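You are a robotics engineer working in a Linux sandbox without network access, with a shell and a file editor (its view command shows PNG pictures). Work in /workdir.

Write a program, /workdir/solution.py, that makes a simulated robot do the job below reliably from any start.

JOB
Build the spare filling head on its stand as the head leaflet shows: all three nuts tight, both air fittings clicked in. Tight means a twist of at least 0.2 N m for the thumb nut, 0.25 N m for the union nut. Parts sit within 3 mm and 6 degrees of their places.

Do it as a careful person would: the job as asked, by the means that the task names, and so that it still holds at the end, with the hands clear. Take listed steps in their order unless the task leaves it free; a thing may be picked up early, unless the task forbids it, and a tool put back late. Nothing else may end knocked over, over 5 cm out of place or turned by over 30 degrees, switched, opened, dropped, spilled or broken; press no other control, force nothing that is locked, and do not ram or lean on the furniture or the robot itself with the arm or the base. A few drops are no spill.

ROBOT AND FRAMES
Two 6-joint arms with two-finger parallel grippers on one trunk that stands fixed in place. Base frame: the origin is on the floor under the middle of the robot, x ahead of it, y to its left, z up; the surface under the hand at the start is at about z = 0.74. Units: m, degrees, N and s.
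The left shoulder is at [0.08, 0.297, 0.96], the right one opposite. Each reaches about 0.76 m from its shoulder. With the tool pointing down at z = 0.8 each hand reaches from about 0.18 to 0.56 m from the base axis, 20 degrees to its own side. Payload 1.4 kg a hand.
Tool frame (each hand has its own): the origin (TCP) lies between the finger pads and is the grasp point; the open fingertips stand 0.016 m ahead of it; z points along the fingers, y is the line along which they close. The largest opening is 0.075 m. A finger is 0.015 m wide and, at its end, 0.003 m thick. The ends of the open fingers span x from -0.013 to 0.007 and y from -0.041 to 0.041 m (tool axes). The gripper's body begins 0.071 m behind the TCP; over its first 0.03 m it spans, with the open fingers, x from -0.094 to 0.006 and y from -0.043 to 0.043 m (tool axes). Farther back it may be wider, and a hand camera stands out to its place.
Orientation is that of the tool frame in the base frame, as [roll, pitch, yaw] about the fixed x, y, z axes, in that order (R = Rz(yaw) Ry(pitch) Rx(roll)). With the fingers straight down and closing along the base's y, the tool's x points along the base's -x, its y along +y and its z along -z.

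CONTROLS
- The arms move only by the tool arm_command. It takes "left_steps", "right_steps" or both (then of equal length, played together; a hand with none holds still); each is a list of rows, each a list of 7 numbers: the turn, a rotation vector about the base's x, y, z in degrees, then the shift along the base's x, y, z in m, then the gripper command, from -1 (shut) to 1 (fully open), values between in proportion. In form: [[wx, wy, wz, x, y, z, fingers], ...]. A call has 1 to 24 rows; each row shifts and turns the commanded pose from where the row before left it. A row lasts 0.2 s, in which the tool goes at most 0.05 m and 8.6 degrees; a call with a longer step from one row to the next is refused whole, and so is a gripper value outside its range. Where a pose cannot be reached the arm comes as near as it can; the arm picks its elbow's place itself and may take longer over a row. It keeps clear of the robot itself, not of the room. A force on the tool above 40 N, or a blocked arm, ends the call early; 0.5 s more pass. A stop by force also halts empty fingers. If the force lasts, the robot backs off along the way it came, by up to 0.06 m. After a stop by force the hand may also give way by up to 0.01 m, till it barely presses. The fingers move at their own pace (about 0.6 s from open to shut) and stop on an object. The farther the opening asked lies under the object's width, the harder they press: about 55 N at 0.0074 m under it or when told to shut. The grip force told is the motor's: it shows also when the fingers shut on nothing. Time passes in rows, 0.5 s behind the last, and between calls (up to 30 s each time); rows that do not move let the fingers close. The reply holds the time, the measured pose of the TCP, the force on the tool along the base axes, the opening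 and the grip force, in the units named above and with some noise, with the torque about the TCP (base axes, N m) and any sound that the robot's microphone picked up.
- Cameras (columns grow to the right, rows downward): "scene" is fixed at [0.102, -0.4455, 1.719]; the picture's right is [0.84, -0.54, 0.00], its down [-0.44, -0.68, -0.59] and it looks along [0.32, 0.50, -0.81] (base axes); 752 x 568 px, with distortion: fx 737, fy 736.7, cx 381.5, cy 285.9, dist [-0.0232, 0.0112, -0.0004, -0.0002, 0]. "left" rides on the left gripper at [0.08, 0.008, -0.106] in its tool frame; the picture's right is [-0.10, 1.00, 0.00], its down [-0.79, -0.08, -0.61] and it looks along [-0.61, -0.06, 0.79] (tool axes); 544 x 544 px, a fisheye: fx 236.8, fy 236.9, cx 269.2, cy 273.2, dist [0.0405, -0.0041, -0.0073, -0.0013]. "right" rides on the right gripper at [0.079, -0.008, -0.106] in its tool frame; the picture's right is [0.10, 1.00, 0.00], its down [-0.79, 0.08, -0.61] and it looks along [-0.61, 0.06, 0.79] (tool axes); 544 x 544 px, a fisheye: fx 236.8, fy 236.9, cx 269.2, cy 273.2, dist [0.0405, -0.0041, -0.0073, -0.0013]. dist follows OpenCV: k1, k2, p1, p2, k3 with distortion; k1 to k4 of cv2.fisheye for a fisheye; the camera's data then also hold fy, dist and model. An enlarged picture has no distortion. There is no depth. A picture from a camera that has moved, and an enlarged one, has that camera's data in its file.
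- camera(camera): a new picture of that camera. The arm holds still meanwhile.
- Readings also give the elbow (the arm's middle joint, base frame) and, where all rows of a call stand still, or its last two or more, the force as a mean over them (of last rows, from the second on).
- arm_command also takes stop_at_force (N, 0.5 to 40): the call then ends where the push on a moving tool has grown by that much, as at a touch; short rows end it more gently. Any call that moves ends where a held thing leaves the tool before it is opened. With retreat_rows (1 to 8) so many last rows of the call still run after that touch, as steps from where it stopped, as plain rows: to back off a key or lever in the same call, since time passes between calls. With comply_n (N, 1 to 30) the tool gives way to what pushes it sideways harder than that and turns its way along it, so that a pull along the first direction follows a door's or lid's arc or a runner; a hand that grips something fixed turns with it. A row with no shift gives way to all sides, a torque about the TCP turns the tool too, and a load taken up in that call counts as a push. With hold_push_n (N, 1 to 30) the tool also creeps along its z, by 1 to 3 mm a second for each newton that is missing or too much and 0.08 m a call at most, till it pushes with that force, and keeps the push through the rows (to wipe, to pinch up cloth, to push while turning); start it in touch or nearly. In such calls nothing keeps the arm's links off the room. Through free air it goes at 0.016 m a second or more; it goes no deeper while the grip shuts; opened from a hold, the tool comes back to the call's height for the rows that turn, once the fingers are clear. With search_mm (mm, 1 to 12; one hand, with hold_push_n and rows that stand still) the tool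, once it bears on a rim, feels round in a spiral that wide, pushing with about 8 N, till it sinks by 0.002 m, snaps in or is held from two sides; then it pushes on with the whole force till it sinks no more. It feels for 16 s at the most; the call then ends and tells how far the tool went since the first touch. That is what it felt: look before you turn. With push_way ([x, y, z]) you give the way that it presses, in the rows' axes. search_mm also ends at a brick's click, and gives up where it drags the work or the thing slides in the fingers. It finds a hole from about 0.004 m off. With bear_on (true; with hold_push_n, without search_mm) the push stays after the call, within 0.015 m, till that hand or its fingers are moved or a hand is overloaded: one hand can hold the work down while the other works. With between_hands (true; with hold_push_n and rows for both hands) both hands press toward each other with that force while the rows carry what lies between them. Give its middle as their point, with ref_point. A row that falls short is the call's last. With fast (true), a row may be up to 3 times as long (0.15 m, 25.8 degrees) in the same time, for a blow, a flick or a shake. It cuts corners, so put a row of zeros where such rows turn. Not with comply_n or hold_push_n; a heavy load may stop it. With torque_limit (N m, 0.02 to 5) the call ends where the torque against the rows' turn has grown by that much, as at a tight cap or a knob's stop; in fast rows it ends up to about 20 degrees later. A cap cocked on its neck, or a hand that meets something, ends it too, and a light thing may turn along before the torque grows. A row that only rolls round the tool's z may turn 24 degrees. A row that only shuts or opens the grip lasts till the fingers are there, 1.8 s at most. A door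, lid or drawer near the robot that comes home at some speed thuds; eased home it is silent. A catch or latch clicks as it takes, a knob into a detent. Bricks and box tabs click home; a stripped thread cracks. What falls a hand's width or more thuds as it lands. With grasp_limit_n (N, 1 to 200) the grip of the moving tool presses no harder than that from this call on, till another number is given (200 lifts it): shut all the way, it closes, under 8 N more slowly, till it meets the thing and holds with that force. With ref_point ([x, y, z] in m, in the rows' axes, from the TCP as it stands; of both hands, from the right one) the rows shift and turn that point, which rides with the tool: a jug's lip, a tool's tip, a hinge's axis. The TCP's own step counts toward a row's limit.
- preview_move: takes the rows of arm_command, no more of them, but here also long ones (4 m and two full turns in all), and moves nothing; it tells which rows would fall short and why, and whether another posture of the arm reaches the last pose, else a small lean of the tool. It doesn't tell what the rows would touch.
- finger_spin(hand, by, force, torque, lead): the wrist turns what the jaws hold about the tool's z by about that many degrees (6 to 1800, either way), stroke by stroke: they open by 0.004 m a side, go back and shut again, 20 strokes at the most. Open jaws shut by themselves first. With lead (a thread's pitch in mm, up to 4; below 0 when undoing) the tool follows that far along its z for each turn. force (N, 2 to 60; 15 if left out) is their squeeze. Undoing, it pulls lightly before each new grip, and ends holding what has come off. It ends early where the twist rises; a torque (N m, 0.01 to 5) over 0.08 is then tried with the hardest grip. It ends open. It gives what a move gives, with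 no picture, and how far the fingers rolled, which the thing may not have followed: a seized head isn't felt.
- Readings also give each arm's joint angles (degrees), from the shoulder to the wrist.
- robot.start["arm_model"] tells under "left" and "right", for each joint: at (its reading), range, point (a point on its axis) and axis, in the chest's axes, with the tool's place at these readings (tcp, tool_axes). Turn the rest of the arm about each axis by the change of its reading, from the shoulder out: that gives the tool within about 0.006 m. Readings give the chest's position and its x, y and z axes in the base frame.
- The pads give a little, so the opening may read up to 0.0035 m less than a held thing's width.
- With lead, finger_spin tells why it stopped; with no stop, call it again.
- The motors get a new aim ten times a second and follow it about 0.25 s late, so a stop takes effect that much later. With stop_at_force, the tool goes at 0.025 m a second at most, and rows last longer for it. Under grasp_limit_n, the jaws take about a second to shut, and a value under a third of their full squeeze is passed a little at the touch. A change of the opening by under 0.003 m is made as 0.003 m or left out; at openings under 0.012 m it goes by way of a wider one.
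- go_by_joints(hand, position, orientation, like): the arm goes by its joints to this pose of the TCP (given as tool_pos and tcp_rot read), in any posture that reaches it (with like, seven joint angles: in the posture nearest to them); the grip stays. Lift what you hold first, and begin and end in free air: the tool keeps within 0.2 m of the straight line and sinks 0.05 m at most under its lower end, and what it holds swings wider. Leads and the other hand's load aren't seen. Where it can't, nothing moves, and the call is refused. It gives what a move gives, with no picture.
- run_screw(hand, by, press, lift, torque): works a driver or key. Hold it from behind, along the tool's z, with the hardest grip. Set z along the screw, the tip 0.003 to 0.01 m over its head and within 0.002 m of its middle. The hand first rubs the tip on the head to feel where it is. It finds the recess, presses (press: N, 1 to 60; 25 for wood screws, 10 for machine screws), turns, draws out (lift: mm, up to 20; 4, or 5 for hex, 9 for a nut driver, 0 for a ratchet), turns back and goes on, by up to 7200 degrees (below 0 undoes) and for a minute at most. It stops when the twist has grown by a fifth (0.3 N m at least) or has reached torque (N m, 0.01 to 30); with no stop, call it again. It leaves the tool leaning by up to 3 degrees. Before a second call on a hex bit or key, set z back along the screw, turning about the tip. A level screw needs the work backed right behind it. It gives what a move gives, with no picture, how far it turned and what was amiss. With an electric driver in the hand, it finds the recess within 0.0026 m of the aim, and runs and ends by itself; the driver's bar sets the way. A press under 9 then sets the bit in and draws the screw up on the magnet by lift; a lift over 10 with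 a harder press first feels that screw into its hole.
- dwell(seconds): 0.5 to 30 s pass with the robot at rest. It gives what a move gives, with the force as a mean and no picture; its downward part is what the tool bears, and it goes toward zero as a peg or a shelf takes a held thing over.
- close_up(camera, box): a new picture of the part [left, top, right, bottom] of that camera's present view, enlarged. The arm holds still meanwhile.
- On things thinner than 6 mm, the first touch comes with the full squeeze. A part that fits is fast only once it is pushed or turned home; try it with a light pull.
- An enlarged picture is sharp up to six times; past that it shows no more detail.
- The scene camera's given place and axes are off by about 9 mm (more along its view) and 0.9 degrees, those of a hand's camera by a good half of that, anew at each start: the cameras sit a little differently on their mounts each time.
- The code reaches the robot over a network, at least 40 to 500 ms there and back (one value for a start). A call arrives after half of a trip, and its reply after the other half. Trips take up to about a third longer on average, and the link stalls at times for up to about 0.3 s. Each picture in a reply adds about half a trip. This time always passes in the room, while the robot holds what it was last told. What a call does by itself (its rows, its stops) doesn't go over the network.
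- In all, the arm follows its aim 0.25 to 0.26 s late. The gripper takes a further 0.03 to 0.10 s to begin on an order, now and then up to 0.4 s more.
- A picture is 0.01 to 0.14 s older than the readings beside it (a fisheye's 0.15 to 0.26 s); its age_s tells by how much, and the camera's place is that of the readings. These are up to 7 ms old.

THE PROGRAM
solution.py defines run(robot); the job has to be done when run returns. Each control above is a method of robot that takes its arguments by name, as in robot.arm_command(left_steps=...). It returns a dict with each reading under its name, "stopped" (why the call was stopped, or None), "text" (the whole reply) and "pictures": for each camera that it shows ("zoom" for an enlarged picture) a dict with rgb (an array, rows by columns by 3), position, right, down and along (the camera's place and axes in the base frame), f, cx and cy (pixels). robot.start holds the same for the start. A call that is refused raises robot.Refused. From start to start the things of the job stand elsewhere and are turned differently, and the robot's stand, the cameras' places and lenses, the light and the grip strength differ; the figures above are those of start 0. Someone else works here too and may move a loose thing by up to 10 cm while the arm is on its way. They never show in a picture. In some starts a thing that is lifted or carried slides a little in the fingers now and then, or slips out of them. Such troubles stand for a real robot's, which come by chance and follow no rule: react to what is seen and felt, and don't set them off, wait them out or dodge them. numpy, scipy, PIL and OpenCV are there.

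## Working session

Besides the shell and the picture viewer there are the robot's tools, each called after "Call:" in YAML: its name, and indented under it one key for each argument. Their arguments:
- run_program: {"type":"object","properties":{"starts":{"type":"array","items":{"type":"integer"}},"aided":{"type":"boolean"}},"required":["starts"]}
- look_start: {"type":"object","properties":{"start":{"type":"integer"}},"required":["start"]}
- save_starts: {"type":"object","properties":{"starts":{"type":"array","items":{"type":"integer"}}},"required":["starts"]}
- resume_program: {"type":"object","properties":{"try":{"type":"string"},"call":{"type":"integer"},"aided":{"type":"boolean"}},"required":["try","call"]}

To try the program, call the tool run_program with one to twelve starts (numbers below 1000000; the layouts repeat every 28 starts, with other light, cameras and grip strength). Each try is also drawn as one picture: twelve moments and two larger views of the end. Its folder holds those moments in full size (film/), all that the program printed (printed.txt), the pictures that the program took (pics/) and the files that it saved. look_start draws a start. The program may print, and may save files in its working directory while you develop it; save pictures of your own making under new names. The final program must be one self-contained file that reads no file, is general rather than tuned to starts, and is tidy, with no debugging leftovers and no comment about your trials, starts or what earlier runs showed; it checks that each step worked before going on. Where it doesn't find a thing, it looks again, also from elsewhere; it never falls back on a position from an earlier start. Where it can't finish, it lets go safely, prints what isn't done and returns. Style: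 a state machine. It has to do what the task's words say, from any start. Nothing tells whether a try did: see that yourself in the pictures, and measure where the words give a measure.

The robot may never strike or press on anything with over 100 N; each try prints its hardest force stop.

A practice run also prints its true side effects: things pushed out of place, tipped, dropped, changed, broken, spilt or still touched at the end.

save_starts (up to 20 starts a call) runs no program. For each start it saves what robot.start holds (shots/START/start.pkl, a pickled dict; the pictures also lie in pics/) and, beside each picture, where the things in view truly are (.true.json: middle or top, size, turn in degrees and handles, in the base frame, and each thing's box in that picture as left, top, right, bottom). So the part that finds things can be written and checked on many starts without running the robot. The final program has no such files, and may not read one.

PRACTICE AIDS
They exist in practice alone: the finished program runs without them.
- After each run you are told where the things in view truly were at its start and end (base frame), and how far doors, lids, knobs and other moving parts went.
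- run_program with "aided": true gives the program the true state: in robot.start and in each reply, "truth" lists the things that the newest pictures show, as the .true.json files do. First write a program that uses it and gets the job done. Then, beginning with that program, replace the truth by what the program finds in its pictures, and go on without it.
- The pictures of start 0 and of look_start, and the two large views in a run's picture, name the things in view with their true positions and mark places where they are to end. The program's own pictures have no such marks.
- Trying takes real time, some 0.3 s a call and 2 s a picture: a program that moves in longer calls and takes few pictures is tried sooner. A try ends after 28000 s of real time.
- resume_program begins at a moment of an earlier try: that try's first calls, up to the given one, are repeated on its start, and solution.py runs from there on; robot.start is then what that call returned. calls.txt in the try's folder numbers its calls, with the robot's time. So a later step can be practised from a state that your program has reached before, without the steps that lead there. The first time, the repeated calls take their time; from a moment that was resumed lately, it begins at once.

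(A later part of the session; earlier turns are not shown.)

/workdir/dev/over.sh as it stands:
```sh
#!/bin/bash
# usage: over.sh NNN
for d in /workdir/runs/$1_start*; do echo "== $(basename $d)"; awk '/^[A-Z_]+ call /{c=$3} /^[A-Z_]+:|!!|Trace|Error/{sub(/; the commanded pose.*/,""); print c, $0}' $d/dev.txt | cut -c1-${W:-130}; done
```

Call:
run_program:
  starts: [36,44,47,29,31,33,40,46]
  aided: true

```text
start 36: the program ran to its end; ended at 1974 s after 1242 calls; force stops 0; side effects: none; picture: runs/038_start36/film.png
truly, at the start (base frame, m): drip dish middle [0.463, -0.292, 0.749], turned 163.0 degrees; buffer middle [0.37, 0.473, 0.746], turned 81.0 degrees; buffer middle [0.399, -0.099, 0.746], turned 70.0 degrees; carrier plate middle [0.302, 0.119, 0.748], turned -92.0 degrees; valve body middle [0.549, -0.183, 0.779], turned 84.0 degrees; nozzle liner middle [0.483, 0.192, 0.799], turned 51.0 degrees; valve stem middle [0.298, 0.322, 0.789], turned 29.0 degrees; valve spring middle [0.47, -0.101, 0.753], turned 79.0 degrees; valve gasket middle [0.352, -0.173, 0.75], turned -100.0 degrees; air cylinder middle [0.376, -0.269, 0.764], turned -3.0 degrees; cap gripper middle [0.387, 0.134, 0.78], turned -145.0 degrees; photo eye middle [0.349, 0.514, 0.763], turned -149.0 degrees; thumb nut middle [0.472, -0.031, 0.75], turned 54.0 degrees; thumb nut middle [0.5, 0.269, 0.75], turned 119.0 degrees; union nut middle [0.569, -0.077, 0.757], turned 165.0 degrees; blue air fitting middle [0.647, 0.375, 0.748], turned 80.0 degrees
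truly, at the end (base frame, m): drip dish middle [0.514, 0.085, 0.757], turned -89.0 degrees; carrier plate middle [0.515, 0.12, 0.838], turned -90.0 degrees; valve body middle [0.515, 0.085, 0.824], turned 90.0 degrees; nozzle liner middle [0.515, 0.085, 0.824], turned 36.0 degrees; valve stem middle [0.516, 0.086, 0.844], turned -54.0 degrees; valve spring middle [0.47, -0.101, 0.753], turned 79.0 degrees; valve gasket middle [0.514, 0.083, 0.874], turned -40.0 degrees; air cylinder middle [0.376, -0.269, 0.764], turned -3.0 degrees; cap gripper middle [0.387, 0.134, 0.78], turned -145.0 degrees; photo eye middle [0.349, 0.514, 0.763], turned -149.0 degrees; thumb nut middle [0.515, 0.235, 0.85], turned 8.0 degrees; thumb nut middle [0.515, 0.005, 0.85], turned 171.0 degrees; union nut middle [0.569, -0.077, 0.757], turned 165.0 degrees; blue air fitting middle [0.373, -0.024, 0.748], turned -146.0 degrees; black air fitting middle [0.363, 0.296, 0.747], turned 26.0 degrees; tap plunger middle [0.375, -0.465, 0.758], turned -90.0 degrees
done 9 troubles 16 cpu 272 MB 409

start 44: the program ran to its end; ended at 2873 s after 1505 calls; force stops 0; side effects: none; picture: runs/038_start44/film.png
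truly, at the start (base frame, m): drip dish middle [0.455, -0.296, 0.749], turned 169.0 degrees; buffer middle [0.654, 0.01, 0.746], turned 104.0 degrees; buffer middle [0.363, 0.207, 0.746], turned 176.0 degrees; carrier plate middle [0.373, -0.032, 0.748], turned 87.0 degrees; valve body middle [0.622, -0.105, 0.779], turned -97.0 degrees; nozzle liner middle [0.556, 0.063, 0.799], turned 178.0 degrees; valve stem middle [0.432, 0.146, 0.789], turned 123.0 degrees; valve spring middle [0.444, -0.158, 0.753], turned -141.0 degrees; valve gasket middle [0.401, -0.216, 0.75], turned -90.0 degrees; air cylinder middle [0.556, -0.266, 0.764], turned -54.0 degrees; cap gripper middle [0.354, 0.366, 0.78], turned -40.0 degrees; photo eye middle [0.341, 0.274, 0.748], turned 94.0 degrees; thumb nut middle [0.509, 0.224, 0.75], turned -43.0 degrees; thumb nut middle [0.485, -0.215, 0.75], turned -153.0 degrees; union nut middle [0.519, -0.109, 0.757], turned 28.0 degrees; blue air fitting middle [0.47, 0.034, 0.748], turned -131.0 degrees
truly, at the end (base frame, m): drip dish middle [0.564, 0.035, 0.757], turned 90.0 degrees; buffer middle [0.565, 0.184, 0.824], turned -175.0 degrees; carrier plate middle [0.565, 0.07, 0.838], turned -90.0 degrees; valve body middle [0.565, 0.035, 0.824], turned -91.0 degrees; air cylinder middle [0.564, 0.034, 0.893], turned -26.0 degrees; cap gripper middle [0.566, 0.106, 0.822], turned -90.0 degrees; photo eye middle [0.566, 0.15, 0.843], turned 112.0 degrees; thumb nut middle [0.565, 0.185, 0.85], turned -22.0 degrees; thumb nut middle [0.565, -0.045, 0.85], turned -128.0 degrees; union nut middle [0.565, 0.035, 0.871], turned 15.0 degrees; blue air fitting middle [0.564, 0.034, 0.923], turned 149.0 degrees; black air fitting middle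 [0.566, 0.106, 0.868], turned 152.0 degrees; tap plunger middle [0.425, -0.515, 0.758], turned -90.0 degrees
done 17 troubles 5 cpu 296 MB 373

start 47: the program ran to its end; ended at 2555 s after 1519 calls; force stops 0; side effects: none; picture: runs/038_start47/film.png
truly, at the start (base frame, m): drip dish middle [0.619, -0.377, 0.749], turned -101.0 degrees; buffer middle [0.477, 0.133, 0.746], turned 161.0 degrees; buffer middle [0.45, 0.461, 0.746], turned 44.0 degrees; carrier plate middle [0.395, 0.079, 0.748], turned -96.0 degrees; valve body middle [0.735, -0.214, 0.779], turned -117.0 degrees; nozzle liner middle [0.738, 0.381, 0.791], turned -102.0 degrees; valve stem middle [0.386, 0.364, 0.789], turned 24.0 degrees; valve spring middle [0.451, -0.108, 0.753], turned -168.0 degrees; valve gasket middle [0.405, -0.22, 0.75], turned -90.0 degrees; air cylinder middle [0.519, -0.101, 0.764], turned -97.0 degrees; cap gripper middle [0.634, 0.16, 0.78], turned 168.0 degrees; photo eye middle [0.645, 0.373, 0.763], turned 158.0 degrees; thumb nut middle [0.455, -0.316, 0.75], turned 85.0 degrees; thumb nut middle [0.34, -0.279, 0.75], turned -96.0 degrees; union nut middle [0.504, -0.195, 0.757], turned -126.0 degrees; blue air fitting middle [0.5, 0.066, 0.748], turned -72.0 degrees
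truly, at the end (base frame, m): drip dish middle [0.564, 0.034, 0.757], turned -90.0 degrees; buffer middle [0.565, 0.184, 0.824], turned 12.0 degrees; carrier plate middle [0.565, 0.07, 0.838], turned -90.0 degrees; valve body middle [0.565, 0.035, 0.824], turned -91.0 degrees; nozzle liner middle [0.565, 0.035, 0.824], turned -116.0 degrees; air cylinder middle [0.565, 0.035, 0.893], turned -85.0 degrees; cap gripper middle [0.566, 0.106, 0.822], turned 90.0 degrees; photo eye middle [0.566, 0.149, 0.843], turned 93.0 degrees; thumb nut middle [0.565, 0.185, 0.85], turned 159.0 degrees; thumb nut middle [0.565, -0.045, 0.85], turned -74.0 degrees; union nut middle [0.565, 0.035, 0.871], turned -130.0 degrees; blue air fitting middle [0.565, 0.035, 0.923], turned -140.0 degrees; black air fitting middle [0.566, 0.106, 0.868], turned 164.0 degrees; tap plunger middle [0.425, -0.515, 0.758], turned -90.0 degrees
done 17 troubles 4 cpu 235 MB 366

start 29: the program ran to its end; ended at 2542 s after 1341 calls; force stops 0; side effects: none; picture: runs/038_start29/film.png
truly, at the start (base frame, m): drip dish middle [0.667, -0.241, 0.749], turned -132.0 degrees; buffer middle [0.386, 0.291, 0.746], turned 138.0 degrees; buffer middle [0.527, 0.132, 0.746], turned 126.0 degrees; carrier plate middle [0.3, 0.138, 0.748], turned -93.0 degrees; valve body middle [0.511, -0.062, 0.779], turned -102.0 degrees; nozzle liner middle [0.258, 0.449, 0.791], turned 55.0 degrees; valve stem middle [0.253, 0.376, 0.789], turned -173.0 degrees; valve spring middle [0.268, -0.035, 0.753], turned 121.0 degrees; valve gasket middle [0.31, -0.167, 0.75], turned -88.0 degrees; air cylinder middle [0.39, 0.113, 0.764], turned -76.0 degrees; cap gripper middle [0.531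, 0.259, 0.78], turned 31.0 degrees; photo eye middle [0.283, 0.33, 0.763], turned -100.0 degrees; thumb nut middle [0.532, 0.05, 0.75], turned -142.0 degrees; thumb nut middle [0.377, -0.138, 0.75], turned 52.0 degrees; union nut middle [0.382, -0.029, 0.757], turned 1.0 degrees; blue air fitting middle [0.459, 0.196, 0.756], turned 5.0 degrees
truly, at the end (base frame, m): drip dish middle [0.465, 0.084, 0.757], turned -90.0 degrees; buffer middle [0.466, 0.235, 0.824], turned 134.0 degrees; carrier plate middle [0.465, 0.119, 0.838], turned -90.0 degrees; valve body middle [0.465, 0.084, 0.824], turned -91.0 degrees; nozzle liner middle [0.465, 0.085, 0.824], turned -17.0 degrees; air cylinder middle [0.464, 0.085, 0.893], turned -95.0 degrees; cap gripper middle [0.465, 0.155, 0.822], turned -91.0 degrees; photo eye middle [0.466, 0.199, 0.843], turned 142.0 degrees; thumb nut middle [0.465, 0.005, 0.85], turned 169.0 degrees; thumb nut middle [0.465, 0.235, 0.85], turned 114.0 degrees; union nut middle [0.465, 0.084, 0.871], turned -26.0 degrees; blue air fitting middle [0.464, 0.085, 0.923], turned -126.0 degrees; black air fitting middle [0.465, 0.155, 0.868], turned -177.0 degrees; tap plunger middle [0.325, -0.465, 0.758], turned -90.0 degrees; tap body middle [0.325, -0.537, 0.774], turned 0.0 degrees; tap plunger middle [0.395, -0.465, 0.758], turned -90.0 degrees
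done 17 troubles 5 cpu 253 MB 389

start 31: the program ran to its end; ended at 2482 s after 1299 calls; force stops 0; side effects: none; picture: runs/038_start31/film.png
truly, at the start (base frame, m): drip dish middle [0.406, -0.171, 0.749], turned 103.0 degrees; buffer middle [0.382, 0.274, 0.746], turned 81.0 degrees; buffer middle [0.351, -0.083, 0.746], turned 70.0 degrees; carrier plate middle [0.247, 0.159, 0.748], turned -89.0 degrees; valve body middle [0.541, -0.265, 0.779], turned 11.0 degrees; nozzle liner middle [0.645, 0.402, 0.791], turned -176.0 degrees; valve stem middle [0.567, 0.078, 0.789], turned -77.0 degrees; valve spring middle [0.385, 0.0, 0.753], turned -174.0 degrees; valve gasket middle [0.305, -0.17, 0.75], turned -90.0 degrees; air cylinder middle [0.543, -0.085, 0.764], turned 99.0 degrees; cap gripper middle [0.528, 0.287, 0.78], turned 114.0 degrees; photo eye middle [0.326, 0.266, 0.763], turned -176.0 degrees; thumb nut middle [0.546, 0.168, 0.75], turned -167.0 degrees; thumb nut middle [0.41, -0.282, 0.75], turned -107.0 degrees; union nut middle [0.451, -0.063, 0.757], turned -82.0 degrees; blue air fitting middle [0.369, 0.077, 0.748], turned -21.0 degrees
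truly, at the end (base frame, m): drip dish middle [0.465, 0.084, 0.757], turned 89.0 degrees; buffer middle [0.466, 0.235, 0.824], turned 115.0 degrees; carrier plate middle [0.465, 0.12, 0.838], turned -90.0 degrees; valve body middle [0.465, 0.085, 0.824], turned 89.0 degrees; air cylinder middle [0.464, 0.085, 0.893], turned 110.0 degrees; cap gripper middle [0.465, 0.156, 0.822], turned 90.0 degrees; photo eye middle [0.466, 0.2, 0.843], turned 134.0 degrees; thumb nut middle [0.465, 0.005, 0.85], turned -146.0 degrees; thumb nut middle [0.465, 0.235, 0.85], turned -55.0 degrees; union nut middle [0.465, 0.085, 0.871], turned -105.0 degrees; blue air fitting middle [0.464, 0.085, 0.923], turned -149.0 degrees; black air fitting middle [0.465, 0.156, 0.868], turned -126.0 degrees; tap plunger middle [0.325, -0.465, 0.758], turned -90.0 degrees; tap body middle [0.325, -0.537, 0.774], turned 0.0 degrees; tap plunger middle [0.395, -0.465, 0.758], turned -90.0 degrees; tap body middle [0.395, -0.537, 0.774], turned 0.0 degrees
done 17 troubles 3 cpu 248 MB 411

start 33: the program ran to its end; ended at 2696 s after 1419 calls; force stops 0; side effects: none; picture: runs/038_start33/film.png
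truly, at the start (base frame, m): drip dish middle [0.755, -0.233, 0.749], turned -78.0 degrees; buffer middle [0.398, 0.483, 0.746], turned 99.0 degrees; buffer middle [0.44, -0.147, 0.746], turned -40.0 degrees; carrier plate middle [0.297, 0.119, 0.748], turned 88.0 degrees; valve body middle [0.518, -0.063, 0.779], turned 124.0 degrees; nozzle liner middle [0.717, 0.499, 0.791], turned -65.0 degrees; valve stem middle [0.363, 0.295, 0.789], turned -54.0 degrees; valve spring middle [0.447, -0.228, 0.753], turned 75.0 degrees; valve gasket middle [0.355, -0.17, 0.75], turned -90.0 degrees; air cylinder middle [0.369, -0.267, 0.764], turned -114.0 degrees; cap gripper middle [0.43, 0.17, 0.78], turned -6.0 degrees; photo eye middle [0.541, 0.485, 0.763], turned -175.0 degrees; thumb nut middle [0.442, 0.094, 0.75], turned -120.0 degrees; thumb nut middle [0.534, -0.295, 0.75], turned -35.0 degrees; union nut middle [0.395, 0.004, 0.757], turned -58.0 degrees; blue air fitting middle [0.62, 0.443, 0.748], turned 125.0 degrees
truly, at the end (base frame, m): drip dish middle [0.514, 0.086, 0.757], turned -90.0 degrees; buffer middle [0.516, 0.235, 0.824], turned -9.0 degrees; carrier plate middle [0.515, 0.12, 0.838], turned -90.0 degrees; valve body middle [0.515, 0.085, 0.824], turned 89.0 degrees; air cylinder middle [0.515, 0.085, 0.893], turned -87.0 degrees; cap gripper middle [0.516, 0.156, 0.822], turned 90.0 degrees; photo eye middle [0.515, 0.2, 0.843], turned 109.0 degrees; thumb nut middle [0.515, 0.005, 0.85], turned -97.0 degrees; thumb nut middle [0.515, 0.235, 0.85], turned 62.0 degrees; union nut middle [0.515, 0.085, 0.871], turned -56.0 degrees; blue air fitting middle [0.515, 0.085, 0.923], turned -123.0 degrees; black air fitting middle [0.516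, 0.156, 0.868], turned -141.0 degrees; tap plunger middle [0.375, -0.465, 0.758], turned -90.0 degrees; tap body middle [0.375, -0.537, 0.774], turned 0.0 degrees
done 17 troubles 12 cpu 264 MB 391

start 40: the program ran to its end; ended at 2218 s after 1172 calls; force stops 0; side effects: none; picture: runs/038_start40/film.png
truly, at the start (base frame, m): drip dish middle [0.463, -0.23, 0.749], turned -42.0 degrees; buffer middle [0.362, 0.074, 0.746], turned 56.0 degrees; buffer middle [0.252, 0.43, 0.746], turned 84.0 degrees; carrier plate middle [0.248, 0.159, 0.748], turned -92.0 degrees; valve body middle [0.512, -0.067, 0.779], turned 45.0 degrees; nozzle liner middle [0.326, 0.137, 0.764], turned -120.0 degrees; valve stem middle [0.393, 0.255, 0.789], turned 86.0 degrees; valve spring middle [0.605, -0.24, 0.753], turned -129.0 degrees; valve gasket middle [0.302, -0.17, 0.75], turned -97.0 degrees; air cylinder middle [0.552, 0.125, 0.764], turned -95.0 degrees; cap gripper middle [0.651, 0.446, 0.78], turned 59.0 degrees; photo eye middle [0.523, 0.246, 0.763], turned 0.0 degrees; thumb nut middle [0.277, -0.019, 0.75], turned 110.0 degrees; thumb nut middle [0.371, -0.158, 0.75], turned 135.0 degrees; union nut middle [0.4, -0.042, 0.757], turned -98.0 degrees; blue air fitting middle [0.454, 0.093, 0.756], turned 11.0 degrees
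truly, at the end (base frame, m): drip dish middle [0.465, 0.084, 0.757], turned 90.0 degrees; buffer middle [0.466, 0.234, 0.824], turned 96.0 degrees; carrier plate middle [0.465, 0.119, 0.838], turned -90.0 degrees; valve body middle [0.464, 0.084, 0.824], turned 90.0 degrees; nozzle liner middle [0.465, 0.083, 0.824], turned -33.0 degrees; valve stem middle [0.465, 0.083, 0.844], turned 69.0 degrees; valve spring middle [0.605, -0.24, 0.753], turned -129.0 degrees; valve gasket middle [0.464, 0.083, 0.872], turned -122.0 degrees; air cylinder middle [0.552, 0.125, 0.764], turned -95.0 degrees; cap gripper middle [0.651, 0.446, 0.78], turned 59.0 degrees; photo eye middle [0.523, 0.246, 0.763], turned 0.0 degrees; thumb nut middle [0.465, 0.235, 0.85], turned 169.0 degrees; thumb nut middle [0.465, 0.005, 0.85], turned 149.0 degrees; union nut middle [0.4, -0.042, 0.757], turned -98.0 degrees; blue air fitting middle [0.308, -0.073, 0.748], turned 60.0 degrees; black air fitting middle [0.323, 0.292, 0.747], turned 74.0 degrees
done 9 troubles 14 cpu 204 MB 372

start 46: the program ran to its end; ended at 3027 s after 1512 calls; force stops 0; side effects: none; picture: runs/038_start46/film.png
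truly, at the start (base frame, m): drip dish middle [0.328, -0.311, 0.749], turned -129.0 degrees; buffer middle [0.391, 0.005, 0.746], turned 14.0 degrees; buffer middle [0.355, 0.46, 0.746], turned 46.0 degrees; carrier plate middle [0.316, 0.089, 0.748], turned 93.0 degrees; valve body middle [0.486, -0.153, 0.779], turned -101.0 degrees; nozzle liner middle [0.56, 0.097, 0.775], turned 93.0 degrees; valve stem middle [0.614, 0.394, 0.789], turned 149.0 degrees; valve spring middle [0.467, -0.33, 0.753], turned 15.0 degrees; valve gasket middle [0.305, -0.22, 0.75], turned -90.0 degrees; air cylinder middle [0.519, -0.25, 0.764], turned 65.0 degrees; cap gripper middle [0.392, 0.167, 0.78], turned 101.0 degrees; photo eye middle [0.434, 0.232, 0.763], turned -160.0 degrees; thumb nut middle [0.261, 0.399, 0.75], turned 180.0 degrees; thumb nut middle [0.526, -0.048, 0.75], turned -15.0 degrees; union nut middle [0.357, -0.13, 0.757], turned -161.0 degrees; blue air fitting middle [0.387, 0.067, 0.748], turned -13.0 degrees
truly, at the end (base frame, m): drip dish middle [0.465, 0.034, 0.757], turned -91.0 degrees; buffer middle [0.465, 0.185, 0.824], turned 15.0 degrees; carrier plate middle [0.465, 0.07, 0.838], turned -90.0 degrees; valve body middle [0.465, 0.035, 0.824], turned -91.0 degrees; nozzle liner middle [0.465, 0.035, 0.824], turned 138.0 degrees; air cylinder middle [0.464, 0.035, 0.893], turned 99.0 degrees; cap gripper middle [0.465, 0.106, 0.822], turned 90.0 degrees; photo eye middle [0.465, 0.149, 0.843], turned -174.0 degrees; thumb nut middle [0.465, 0.185, 0.85], turned 97.0 degrees; thumb nut middle [0.465, -0.045, 0.85], turned -131.0 degrees; union nut middle [0.465, 0.035, 0.871], turned -164.0 degrees; blue air fitting middle [0.464, 0.035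, 0.923], turned -18.0 degrees; black air fitting middle [0.465, 0.106, 0.868], turned 176.0 degrees; tap plunger middle [0.325, -0.515, 0.758], turned -90.0 degrees; tap body middle [0.325, -0.587, 0.774], turned 0.0 degrees; tap plunger middle [0.395, -0.515, 0.758], turned -90.0 degrees
done 17 troubles 4 cpu 333 MB 386
```

```bash
cd /workdir && dev/over.sh 038 2>&1 | cut -c1-220 | head -120
```

```text
== 038_start29
813 CHECK: the valve gasket is 6.6 mm and 19 degrees off
830 CHECK: the valve gasket is 5.7 mm and 15 degrees off
854 CHECK: the valve gasket is 5.5 mm and 15 degrees off
876 CHECK: the valve gasket is 5.4 mm and 13 degrees off
883 GRASP: the fingers are 0 mm apart on the valve gasket
1271    !! 1272 {'heard': 'snap'}
1331    !! 1332 {'heard': 'snap'}
== 038_start31
433 REACH: the cap gripper has been moved
826 CHECK: the valve gasket is 4.9 mm and 10 degrees off
846 CHECK: the valve gasket is 4.6 mm and 9 degrees off
1223    !! 1224 {'heard': 'snap'}
1289    !! 1290 {'heard': 'snap'}
== 038_start33
815 CHECK: the valve gasket is not seen in its place
923 SEEK: the valve gasket is not on the bench
925 CHECK: the valve gasket is 5.8 mm and 15 degrees off
943 CHECK: the valve gasket is 6.2 mm and 15 degrees off
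962 CHECK: the valve gasket is 6.0 mm and 14 degrees off
982 CHECK: the valve gasket is 5.9 mm and 14 degrees off
991 GRASP: the fingers are 8 mm apart on the valve gasket
1008 CHECK: the valve gasket is 6.1 mm and 13 degrees off
1337    !! 1338 {'heard': 'snap'}
1409    !! 1410 {'heard': 'snap'}
== 038_start36
116 INSERT: the buffer has missed its seat
122 INSERT: the buffer has missed its seat
258 REACH: the buffer has been moved
997 CHECK: the valve gasket is not seen in its place
1114 SEEK: the valve gasket is not on the bench
1116 CHECK: the valve gasket is 3.7 mm and 16 degrees off
1119 CHOOSE: no way to take the valve gasket
1234 SEEK: the valve gasket is not on the bench
== 038_start40
442 REACH: the thumb nut has been moved
878 CHECK: the valve gasket is 5.6 mm and 15 degrees off
903 CHECK: the valve gasket is 5.4 mm and 14 degrees off
927 CHECK: the valve gasket is 5.7 mm and 14 degrees off
946 CHECK: the valve gasket is 5.3 mm and 13 degrees off
955 GRASP: the fingers are 8 mm apart on the valve gasket
973 CHECK: the valve gasket is 5.9 mm and 13 degrees off
1001 CHECK: the valve gasket is 5.6 mm and 12 degrees off
1027 CHECK: the valve gasket is 5.9 mm and 13 degrees off
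1050 CHECK: the valve gasket is 4.8 mm and 11 degrees off
1115 CHECK: the valve gasket is 5.8 mm and 14 degrees off
1140 CHECK: the valve gasket is 4.6 mm and 14 degrees off
1163 CHECK: the valve gasket is 5.6 mm and 13 degrees off
== 038_start44
271 REACH: the carrier plate has been moved
931 CHECK: the valve gasket is 5.8 mm and 13 degrees off
957 CHECK: the valve gasket is 6.6 mm and 17 degrees off
966 GRASP: the fingers are 0 mm apart on the valve gasket
1225 REACH: the photo eye has been moved
1430    !! 1435 {'heard': 'snap'}
1462    !! 1493 {'heard': 'snap'}
== 038_start46
205    !! 220 {'stopped': 'stopped in row 8 (right hand): the held thing left the tool
205 GRASP: the right arm stopped in row 8 (right hand): the held thing left the tool
578    !! 592 {'stopped': 'stopped in row 7 (right hand): the held thing left the tool
578 GRASP: the right arm stopped in row 7 (right hand): the held thing left the tool
894    !! 900 {'stopped': 'stopped in row 8 (left hand): the held thing left the tool
894 GRASP: the left arm stopped in row 8 (left hand): the held thing left the tool
1065 CHECK: the valve gasket is 4.8 mm and 11 degrees off
1452    !! 1453 {'heard': 'snap'}
1472    !! 1500 {'heard': 'snap'}
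== 038_start47
896 CHECK: the valve gasket is 3.7 mm and 8 degrees off
918 CHECK: the valve gasket is 6.4 mm and 16 degrees off
943 CHECK: the valve gasket is 6.1 mm and 15 degrees off
970 CHECK: the valve gasket is 3.4 mm and 9 degrees off
1454    !! 1455 {'heard': 'snap'}
1509    !! 1510 {'heard': 'snap'}
```

```bash
cd /workdir && cat src/k_job.py
```

```text
# --------------------------------------------------------------------------
# The state machine
# --------------------------------------------------------------------------

State = enum.Enum("State", "ORIENT SURVEY CHOOSE SEEK REACH GRASP CARRY SET_DOWN INSERT TAMP SCREW CLICK RELEASE CHECK RECOVER FINISH END")


class Job:
    """Each state is a method of the same name that returns the next state."""
    MOST_TROUBLES = 40
    LOOKOUTS = np.array([(-300, 90, 0), (-300, -170, 0), (-40, -170, 0), (-40, 70, 0),
                         (200, 70, 0), (200, -170, 0), (420, -170, 0), (420, 90, 0)]) * MM

    def __init__(self, robot):
        self.robot, self.world = robot, World()
        ahead = hinge(2, -90 * DEG, (0.52, 0.12, 0.74))
        self.calibration = Calibration({hand: Chain(robot.start, hand) for hand in HANDS}, inv(ahead))
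        self.arms = {hand: Arm(robot, hand, self.calibration) for hand in HANDS}
        self.arms["left"].mate, self.arms["right"].mate = self.arms["right"], self.arms["left"]
        self.eyes = Eyes(robot, self.arms, self.calibration, self.world)
        self.planner = Planner(self.arms, self.calibration, self.world)
        self.finder = Finder(self.world)
        self.move, self.troubles, self.oriented, self.doubted, self.bound = None, 0, False, set(), {}

    def run(self, state=State.ORIENT):
        while state is not State.END:
            try:
                state = getattr(self, state.name.lower())()
            except (Trouble, self.robot.Refused) as trouble:
                print(f"{state.name}: {trouble}")
                self.troubles += 1
                state = State.END if state is State.FINISH else State.RECOVER
            if self.troubles >= self.MOST_TROUBLES and state is not State.END:
                state = State.FINISH

    @property
    def arm(self):
        return self.move.arm

    @property
    def part(self):
        return self.move.part

    # ---- getting about

    def facing(self, arm, target, out, height, tilt, aside=0.0, twist=0.0):
        """The posture with the tool so far out from the shoulder toward a target."""
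        turn = bearing(target - arm.foot)
        return arm.solve(pose(arm.foot + heading(turn + aside) * out + EZ * height, leaning(turn + twist, tilt)))

    def apart(self, arm, q, mate_q):
        mate = arm.mate
        return clearance(*arm_balls(arm.frames(q[None]), OPEN), arm_bodies(mate.frames(mate_q), mate.opening), 0.1)[0]

    def travel(self, arm, q, pace=1.0, onward=()):
        """Goes to a posture; the other arm makes room for it and for the postures that are to follow."""
        mate, self.bound[arm] = arm.mate, arm.frames(q)[-1]
        crowded = min(self.apart(arm, at, mate.q) for at in (q, *onward)) < 25 * MM
        way = None if crowded and not (mate.parked or mate.part) else self.planner.route(arm, q)
        for who in (mate, arm):
            retreat = None if way or who.parked or who.part else self.planner.route(who, who.park)
            if retreat:
                who.glide(retreat)
                way = self.planner.route(arm, q)
        if way is None:
            raise Trouble(f"no free way for the {arm.hand} arm")
        arm.glide(way, pace)

    def spread(self, arm, opening):
        """Sets the opening for the next move, after rising to where the fingers have room for it."""
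        openings, bodies = np.linspace(arm.opening, opening, 4), self.world.bodies()
        for way in self.planner.ladder(arm, arm.q):
            if min(self.planner.slack(arm, way[-1][None], width, bodies, 10 * MM)[0] for width in openings) > 4 * MM:
                if way[1:]:
                    arm.glide(way[1:], 0.4)
                break
        arm.grip = opening

    def shift(self, arm, vector, pace=0.4):
        arm.glide(arm.line(shifted(arm.T, vector)), pace, free=False)

    def post_watcher(self):
        """Brings the idle hand to where its camera sees the part's place from the side."""
        arm, part, mate = self.arm, self.part, self.arm.mate
        lift = EZ * (part.kind.gates[0] - part.kind.drop + 4 * MM)
        working, last = arm.solve([shifted(self.move.place, lift), self.move.place])
        ghost = Body(part.shape, shifted(self.move.place, lift) @ arm.hold)
        bodies = self.world.bodies(part)

        def merit(q):
            if mate.room(q) < 4 * DEG or min(self.apart(mate, q, at) for at in (arm.q, working, last)) < 35 * MM:
                return 0
            if self.planner.slack(mate, q[None], mate.opening, bodies, 30 * MM)[0] < 20 * MM:
                return 0
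            view = self.eyes.view(mate.hand, postures={arm.hand: working, mate.hand: q})
            points = apply(ghost.T, part.kind.points)
            sideways = abs(unit(ghost.middle - view.eye) @ self.move.place[:3, 1])
            return self.eyes.visible(view, points, bodies).mean() * (0.3 + sideways) / (0.2 + norm(ghost.middle - view.eye))

        posts = [self.facing(mate, ghost.middle, out, height, 50 * DEG, aside * DEG) for out in (0.27, 0.33, 0.4)
                 for height in (0.18, 0.24, 0.3) for aside in (-18, 0, 18)]
        best = max(posts, key=merit)
        if merit(best) > 1.25 * merit(mate.q):
            self.spread(mate, OPEN)
            self.travel(mate, best)

    # ---- looking

    def look(self, part):
        """Enlarged, registered views of a part at the stand from the cameras that can see it."""
        points = apply(part.T, part.kind.points)
        low, high = points.min(0) - 18 * MM, points.max(0) + [18 * MM, 18 * MM, 0]
        region = np.array(box(*zip(low - EZ * 20 * MM, high)))
        views = []
        for camera in (*HANDS, "scene"):
            if self.eyes.visible(self.eyes.view(camera), points, self.world.bodies(part)).mean() > 0.1:
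                view = self.eyes.zoom(camera, region)
                if self.eyes.register([view], part):
                    views.append(view)
        return views

    def measure(self, part, shift, turn):
        """Corrects the pose of a part at the stand, expected within a shift and a turn."""
        if not part.adopt(part.sight(self.look(part), self.world.bodies(), np.diag([shift] * 3 + [turn] * 3))):
            raise Trouble(f"the {part.kind.name} is not seen where it should be")
        if self.arm.part is part:
            self.arm.carry(part)

    def eye_on(self, arm, part, spread):
        """Corrects the pose of a part by one hand's own picture; tells if it may well be there."""
        if self.eyes.visible(self.eyes.view(arm.hand), apply(part.T, part.kind.points), self.world.bodies(part)).mean() < 0.4:
            return True
        view = self.eyes.zoom(arm.hand, part.middle + unit(part.shape.corners - part.shape.middle) * (part.shape.radius + 20 * MM))
        return part.adopt(part.sight([view], self.world.bodies(), spread))

    # ---- states

    def clear_scene(self):
        """Folds the arms out of the scene camera's view."""
        for arm in self.arms.values():
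            if not arm.parked:
                self.travel(arm, arm.park)

    def sight_from_above(self):
        self.clear_scene()
        cells = self.world.grid(30 * MM).reshape(-1, 3) + EZ * 20 * MM
        views = [self.eyes.take("scene")] + self.eyes.tiles("scene", cells, 2.5, 7)
        if self.eyes.register(views):
            self.eyes.scene = views[0].T
            return views
        return None

    def sight_of(self, target, stretch):
        """Views of the table round a target from the nearer hand, or None."""
        arm = min(self.arms.values(), key=lambda arm: norm(arm.foot - target))
        share = np.interp(norm(arm.foot - target), [0.2, 0.6], [0, 1])
        for out, height in itertools.product((stretch, stretch / 2, 0), (0.25, 0.29, 0.33)):
            q = self.facing(arm, target, 0.22 + share * (0.19 + out), height, share * (32 + 100 * out) * DEG)
            if arm.room(q) > 3 * DEG and self.planner.slack(arm, q[None], OPEN, self.world.bodies(), 0.1)[0] > 15 * MM:
                self.travel(arm, q)
                cells = self.world.grid(25 * MM).reshape(-1, 3) + EZ * 20 * MM
                whole = self.eyes.take(arm.hand)
                views = [whole] + self.eyes.tiles(arm.hand, cells[np.linalg.norm(cells - target, axis=1) < 0.26], 3.2, 4)
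                return views if self.eyes.register(views) else None
        return None

    def orient(self):
        for arm in self.arms.values():
            arm.retake()
            arm.grip = 30 * MM
            arm.glide([arm.FOLDED, arm.park])
        self.eyes.find_bench()
        for hand, arm in self.arms.items():
            far = min(norm(arm.foot) - 0.03, 0.52)
            arm.glide([arm.FOLDED, self.facing(arm, np.zeros(3), np.clip(far - 0.1, 0.3, 0.42), 0.23, 20 * DEG)])
            self.eyes.find_mount(hand)
            self.eyes.register([self.eyes.take(hand)])
            for out, height, tilt, twist in ((0.33, 0.18, 0, 55), (far, 0.17, 40, 0), (0.33, 0.18, 10, -55), (0.33, 0.22, 55, 0)):
                self.travel(arm, self.facing(arm, np.zeros(3), out, height, tilt * DEG, twist=twist * DEG))
                self.eyes.register([self.eyes.take(hand), self.eyes.zoom(hand, STAND.corners)])
            arm.grip = OPEN
            self.travel(arm, arm.park)
        self.oriented = True
        return State.SURVEY

    def survey(self):
        """Finds all loose parts anew; if one is missing, it looks again from other places."""
        self.finder.charts, self.finder.former = [], [(part.kind, part.T) for part in self.world.loose()]
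        for scatter in (0, 70 * MM):
            for target in (None, *self.LOOKOUTS + scatter * RANDOM.uniform(-1, 1, self.LOOKOUTS.shape) * [1, 1, 0]):
                views = self.sight_from_above() if target is None else self.sight_of(target, 2 * scatter)
                if views:
                    self.finder.chart(views)
            for part in () if scatter else self.world.loose():
                part.T = None
            for chart in self.finder.charts:
                chart.add(self.world.loose())
            self.finder.search()
            if all(part.T is not None for part in self.world.parts):
                break
        self.finder.charts, due = [], self.world.due()
        return State.SEEK if due.T is not None and due.entered else State.CHOOSE

    def choose(self):
        self.move, part = None, self.world.due()
        if part is None:
            return State.FINISH
        if part.T is None:
            return State.SEEK
        if part.seated:
            self.move = self.planner.sweep(part)
            return State.SCREW
        if part.cocked and part.handled % 4:
            self.move = self.planner.straddle(part)
            return State.TAMP
        for loose in self.world.loose() if part.shape in (DISH, PLATE) else ():
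            if self.move is None and loose is not part and not loose.handled and self.planner.in_the_way(loose):
                self.move = self.planner.stage(loose)
        self.move = self.move or self.planner.plan(part)
        if self.move is None:
            part.handled += 1
            raise Trouble(f"no way to take the {part.kind.name}")
        return State.REACH

    def seek(self):
        """Turns both hand cameras to the seat of a part that seems to be in it, or is nowhere else to be found."""
        part = self.world.due()
        for arm in self.arms.values():
            out, height = RANDOM.uniform((0.27, 0.2), (0.33, 0.3))
            self.spread(arm, OPEN)
            self.travel(arm, self.facing(arm, part.seat[:3, 3], out, height, 40 * DEG))
        if part.T is None:
            print(f"SEEK: the {part.kind.name} is not on the bench")
            self.troubles += 5
            part.T = part.seat
        self.move = Move(0, part, arm, 0, OPEN, None, None, part.seat, True)
        return State.CHECK

    def holding(self):
        """Tells by the fingers' opening if the part is between them."""
        arm, width = self.arm, self.move.width
        return max(width - 5.5 * MM, 0.8 * MM) < arm.opening < width + 3 * MM

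    def grasp_pose(self):
        """The tool's pose on the part; at a lying part the fingertips stay just off what it lies on."""
        T = self.part.T @ self.move.grip
        sunk = self.part.floor(self.part.T) - apply(T, both_fingers(self.move.width)[:, :3])[:, 2].min()
        return shifted(T, EZ * max(0, sunk + 0.3 * MM) * (self.part.T[2, 2] < 0.9))

    def reach(self):
        arm, part = self.arm, self.part
        self.spread(arm, self.move.opening)
        self.travel(arm, arm.solve(shifted(self.grasp_pose(), EZ * HOVER)), onward=[arm.solve(self.grasp_pose())])
        views = [self.eyes.take(arm.hand), self.eyes.take("scene")]
        self.eyes.register(views[:1])
        for moved in set(self.finder.gone(views)) - self.doubted:
            self.doubted.add(moved)
            raise Trouble(f"the {moved.kind.name} has been moved")
        if not self.eye_on(arm, part, np.diag([3 * MM, 3 * MM, 1.5 * MM, 0.4 * DEG, 0.4 * DEG, 1.5 * DEG])):
            self.finder.refuted.append((part.kind, part.T))
            raise Trouble(f"the {part.kind.name} is not where it seemed to be")
        return State.GRASP

    def grasp(self):
        arm, part, move = self.arm, self.part, self.move
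        T = self.grasp_pose()
        for lift in (24 * MM, 12 * MM) if move.tight else ():
            arm.settle(shifted(T, EZ * lift), PAD, along=3 * MM)
        arm.glide(arm.line(shifted(T, EZ * 1.5 * MM)), 0.25)
        arm.settle(T, PAD, across=1.5 * MM)
        self.eye_on(arm, part, np.diag([1.5 * MM] * 3 + [0.3 * DEG] * 3))
        arm.settle(self.grasp_pose(), PAD, across=1.2 * MM)
        arm.fingers(0, part.kind.squeeze)
        arm.relax()
        part.handled += 1
        self.troubles += part.handled > 5
        askew = abs(move.grip[2, 1]) > (0.2 if arm.opening > move.width + 3 * MM else 0.8)
        if askew:
            move.width = max(arm.opening, 10 * MM)
        if not self.holding():
            raise Trouble(f"the fingers are {arm.opening / MM:.0f} mm apart on the {part.kind.name}")
        move.origin, self.doubted, arm.heard = part.T, set(), ""
        arm.carry(part)
        if askew:
            self.planner.aside(move)
        else:
            pinched = apply(move.grip, PAD)
            arm.hold = turned(arm.hold, swing(arm.hold[:3, 2], arm.hold[:3, 2] * [1, 0, 1]), apply(arm.hold, pinched))
            arm.hold[1, 3] -= apply(arm.hold, pinched)[1]
        if move.final and part.entered and not part.kind.hoop and part.handled % 2 == 0:
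            return State.INSERT
        self.shift(arm, EZ * HOVER, 0.25)
        if not self.holding():
            raise Trouble(f"the {part.kind.name} did not come along")
        return State.CARRY

    def carry(self):
        arm, part, move = self.arm, self.part, self.move
        lift = self.planner.entry(part) if move.final else HOVER
        goal = part.kind.nearest(shifted(move.goal, EZ * lift), move.place @ arm.hold)
        if part.entered:
            self.shift(arm, EZ * (self.planner.entry(part) - self.height()), 0.25)
        self.travel(arm, arm.solve(goal @ inv(arm.hold)), 0.8, [arm.solve(move.place)])
        return State.INSERT if move.final else State.SET_DOWN

    def tool_for(self, goal, lift=0.0):
        return self.part.kind.nearest(shifted(goal, EZ * lift), self.part.T) @ inv(self.arm.hold)

    def set_down(self):
        arm, part = self.arm, self.part
        self.eye_on(arm, part, np.diag([2 * MM] * 3 + [2 * DEG] * 3))
        arm.carry(part)
        arm.press(arm.line(self.tool_for(self.move.goal, -1.5 * MM)), PAD, 1.5, pace=0.2)
        return State.RELEASE

    def align(self, gate, guided=False):
        """Brings the part just over a gate, so that a dip of the shoulder lands it in the middle."""
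        arm, part = self.arm, self.part
        nose, over, across = EZ * part.kind.nose, 5 * MM, 1.5 * MM if guided else 0.45 * MM
        for attempt in range(6):
            point = apply(arm.hold, nose)
            way = EZ if guided else arm.jacobian(arm.q, point)[:3, 1]
            way = unit(way * np.sign(way[2]))
            goal = shifted(self.tool_for(part.seat, gate), way * over)
            miss = apply(goal, point) - apply(arm.T, point)
            if attempt and norm(np.cross(miss, way)) < across + 0.1 * MM * (attempt + 1) and abs(miss @ way) < 4 * MM:
                return
            if norm(miss) > 8 * MM or miss[2] > over - MM:
                arm.glide(arm.line(shifted(goal, EZ * 2 * MM)), 0.25, free=miss[2] < 0)
            arm.settle(goal, point, way, across, 2.5 * MM, part.kind.turn, tries=10, sink=over - 0.5 * MM)
            self.measure(part, 1.3 * MM, 1 * DEG)

    def height(self):
        return self.part.T[2, 3] - self.part.seat[2, 3]

    def dip(self, depth, pushes):
        """Lowers the part by the shoulder alone, pushing harder while it hangs; tells if it got down."""
        arm = self.arm
        point = apply(arm.hold, EZ * self.part.kind.nose)
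        goal = arm.q + np.eye(6)[1] * (depth - self.height()) / arm.jacobian(arm.q, point)[2, 1]
        for force, shake in pushes:
            if self.height() > depth + 2.2 * MM:
                arm.press([goal], point, force, shake, 2, pace=0.15)
        return self.height() <= depth + 2.2 * MM

    def insert(self):
        arm, part, kind = self.arm, self.part, self.part.kind
        self.post_watcher()
        self.measure(part, 3.2 * MM, 2 * DEG)
        for gate in kind.gates[kind.gates < self.height() + 3 * MM]:
            for attempt in range(5):
                self.align(gate, guided=gate < kind.gates[0])
                if self.dip(max(gate - (3.7 if kind.click else 5) * MM, kind.drop), ((1, 0), (3, 0.6 * DEG), (5, 1.6 * DEG))):
                    break
                self.shift(arm, EZ * (gate + 5 * MM - self.height()))
            else:
                raise Trouble(f"the {kind.name} does not go in")
        if kind.coil:
            self.align(2.5 * MM)
            self.dip(MM, [(0.5, 0)])
        for force, shake in () if kind.coil else ((2, 0), (5, 0.6 * DEG), (8, 1.6 * DEG)):
            if self.height() > kind.drop + kind.thread + MM:
                way = arm.line(self.tool_for(part.seat, kind.drop + kind.thread))
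                arm.press(way, apply(arm.hold, EZ * kind.nose), force, shake, 2)
        arm.relax()
        if not part.entered:
            raise Trouble(f"the {kind.name} has missed its seat")
        return State.CLICK if kind.click else State.RELEASE

    def tamp(self):
        """Presses a cocked ring down with the fingertips."""
        arm, T = self.arm, self.move.place
        self.part.handled += 1
        self.spread(arm, self.move.opening)
        self.travel(arm, arm.solve(shifted(T, EZ * HOVER)), onward=[arm.solve(T)])
        self.look(self.part)
        for lift in (19, 13, 8):
            arm.settle(shifted(T, EZ * lift * MM), PAD, across=0.7 * MM, along=2 * MM)
        for force, shake in ((4, 0), (9, 0.6 * DEG), (15, 1.6 * DEG)):
            if gap(T, arm.T)[0][2] > MM:
                arm.press(arm.line(T), PAD, force, shake)
        arm.relax()
        arm.fingers(self.move.opening + 12 * MM)
        self.shift(arm, EZ * HOVER, 0.25)
        return State.CHECK

    def screw(self):
        """Runs a nut down with a grip that slips at a safe torque; once the nut resists, it grips harder."""
        arm, part, kind, move, tools = self.arm, self.part, self.part.kind, self.move, self.move.grip
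        self.spread(arm, move.opening)
        point, left, torque, proofs = inv(tools[0])[:3, 3], self.height(), 0, 0
        postures = arm.solve(shifted(part.seat, EZ * left) @ tools)
        self.travel(arm, arm.solve(shifted(part.seat @ tools[0], EZ * (left + HOVER))), onward=postures)
        arm.glide(arm.line(shifted(part.seat @ tools[0], EZ * left)), 0.25)
        idle = [arm.stroke(postures, point, 0)]
        while proofs < 2:
            if left < -2 * kind.pitch:
                raise Trouble(f"the {kind.name} does not come tight")
            proving, part.T = torque > 0.13 and left < 1.5 * MM, shifted(part.seat, EZ * max(left, 0))
            postures = arm.solve(part.T @ tools[-6 * proving:])
            arm.glide(list(postures[-2::-1]))
            arm.fingers(0, (0.85 + 0.6 * proving) / move.width + 3)
            if not self.holding():
                raise Trouble(f"the fingers miss the {kind.name}")
            reading = arm.stroke(postures, point, 4)
            torque = reading - np.median(idle)
            idle += [reading - 0.04] * int(left > 2 * MM)
            proofs = proofs + 1 if proving and torque > kind.torque + 0.03 else 0
            left -= kind.pitch * (len(postures) - 1) / 36
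            arm.relax()
            arm.fingers(move.opening)
        part.firm = True
        self.shift(arm, EZ * HOVER, 0.25)
        return State.CHECK

    def snapped(self):
        return self.part.kind.click and ("snap" in self.arm.heard or "click" in self.arm.heard)

    def click(self):
        """Presses a fitting harder and harder till it is heard to snap in."""
        arm, part = self.arm, self.part
        for force in (12, 19, 26, 32):
            with contextlib.suppress(Stop):
                arm.press([arm.solve(shifted(arm.T, -EZ * max(self.height(), MM)))], arm.hold[:3, 3], force, 0.5 * DEG)
            arm.relax()
            if self.snapped():
                return State.RELEASE
            self.measure(part, 1.5 * MM, 2 * DEG)
            if self.height() > 4 * MM:
                break
        raise Trouble(f"the {part.kind.name} does not click in")

    def release(self):
        """Lets go; fingers that have no room to open take the part a little higher first."""
        arm, opening = self.arm, min(self.move.width + 11 * MM, OPEN)
        self.part.firm |= self.snapped()
        arm.relax()
        arm.carry(None)
        arm.fingers(opening)
        for _ in range(3):
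            if arm.opening < self.move.width + 3 * MM:
                arm.fingers(0, self.part.kind.squeeze)
                self.shift(arm, EZ * 4 * MM)
                arm.fingers(opening)
        self.shift(arm, EZ * HOVER, 0.25)
        if self.move.final:
            return State.CHECK
        self.part.T = shifted(self.part.kind.nearest(self.move.goal, self.part.T), gap(self.move.goal, self.part.T)[0] * [1, 1, 0])
        return State.CHOOSE

    def check(self):
        """Looks for the part in its seat and on the way into it; one that sits badly is taken up again."""
        part, kind, fits = self.part, self.part.kind, []
        home = part.T = kind.nearest(shifted(part.seat, EZ * np.clip(self.height(), 0, kind.thread)), part.T)
        if not (kind.click and part.firm):
            views = self.look(part)
            for T in (home, *[kind.nearest(shifted(part.seat, EZ * gate), home) for gate in kind.gates]):
                if not fits or fits[0].credit < 0.6:
                    part.T = T
                    fits.append(part.sight(views, self.world.bodies(), np.diag([1.5 * MM, 1.5 * MM, 2.5 * MM] + [2 * DEG] * 3)))
            if not part.adopt(max(fits, key=lambda fit: fit.credit + 0.04 * (fit is fits[0]))):
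                part.T, part.seated = None, False
                raise Trouble(f"the {kind.name} is not seen in its place")
        shift, turn = gap(kind.nearest(part.seat, part.T), part.T)
        centred = not kind.coil or norm(shift[:2]) < (1.5 + 0.3 * part.handled) * MM
        level = -2.6 * MM < shift[2] < kind.thread + 2.6 * MM and norm(turn) < 6 * DEG
        part.firm &= shift[2] < 2.6 * MM or not kind.thread
        part.seated = centred and level and (part.firm or not kind.click)
        part.done = part.seated and part.firm
        if part.done:
            self.planner.failures.clear()
        elif not part.seated:
            print(f"CHECK: the {kind.name} is {norm(shift) / MM:.1f} mm and {norm(turn) / DEG:.0f} degrees off")
            self.troubles += 1
        return State.CHOOSE

    def recover(self):
        """With the part still in hand, tries again or puts it back; else frees the hand and surveys the bench."""
        if self.move is None:
            return State.SURVEY if self.oriented else State.ORIENT
        arm, part, move = self.arm, self.part, self.move
        move.setbacks += 1
        self.planner.failures.append((arm, self.bound[arm]))
        if arm.part and self.holding() and move.setbacks < 4 and not self.snapped():
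            if move.setbacks > 1:
                move.goal, move.place, move.final = move.origin, move.origin @ inv(arm.hold), False
            return State.CARRY
        if arm.part and move.final and norm((part.middle - part.seat[:3, 3])[:2]) < 15 * MM and move.setbacks < 6:
            return State.RELEASE
        if arm.part:
            arm.carry(None)
            part.T = None
        if arm.grip < move.width:
            arm.fingers(move.opening)
        self.move = None
        self.travel(arm, arm.park, 0.5)
        return State.SEEK if part is self.world.due() and part.T is not None and part.entered else State.SURVEY

    def finish(self):
        undone = [part.kind.name for part in self.world.parts if not part.done]
        print("Not done: " + ", ".join(undone) if undone else "The filling head is built.")
        for arm in self.arms.values():
            arm.carry(None)
            arm.fingers(max(arm.grip, arm.opening + 10 * MM))
            way = self.planner.route(arm, arm.park)
            if way:
                arm.glide(way)
        return State.END


def run(robot):
    Job(robot).run()
```

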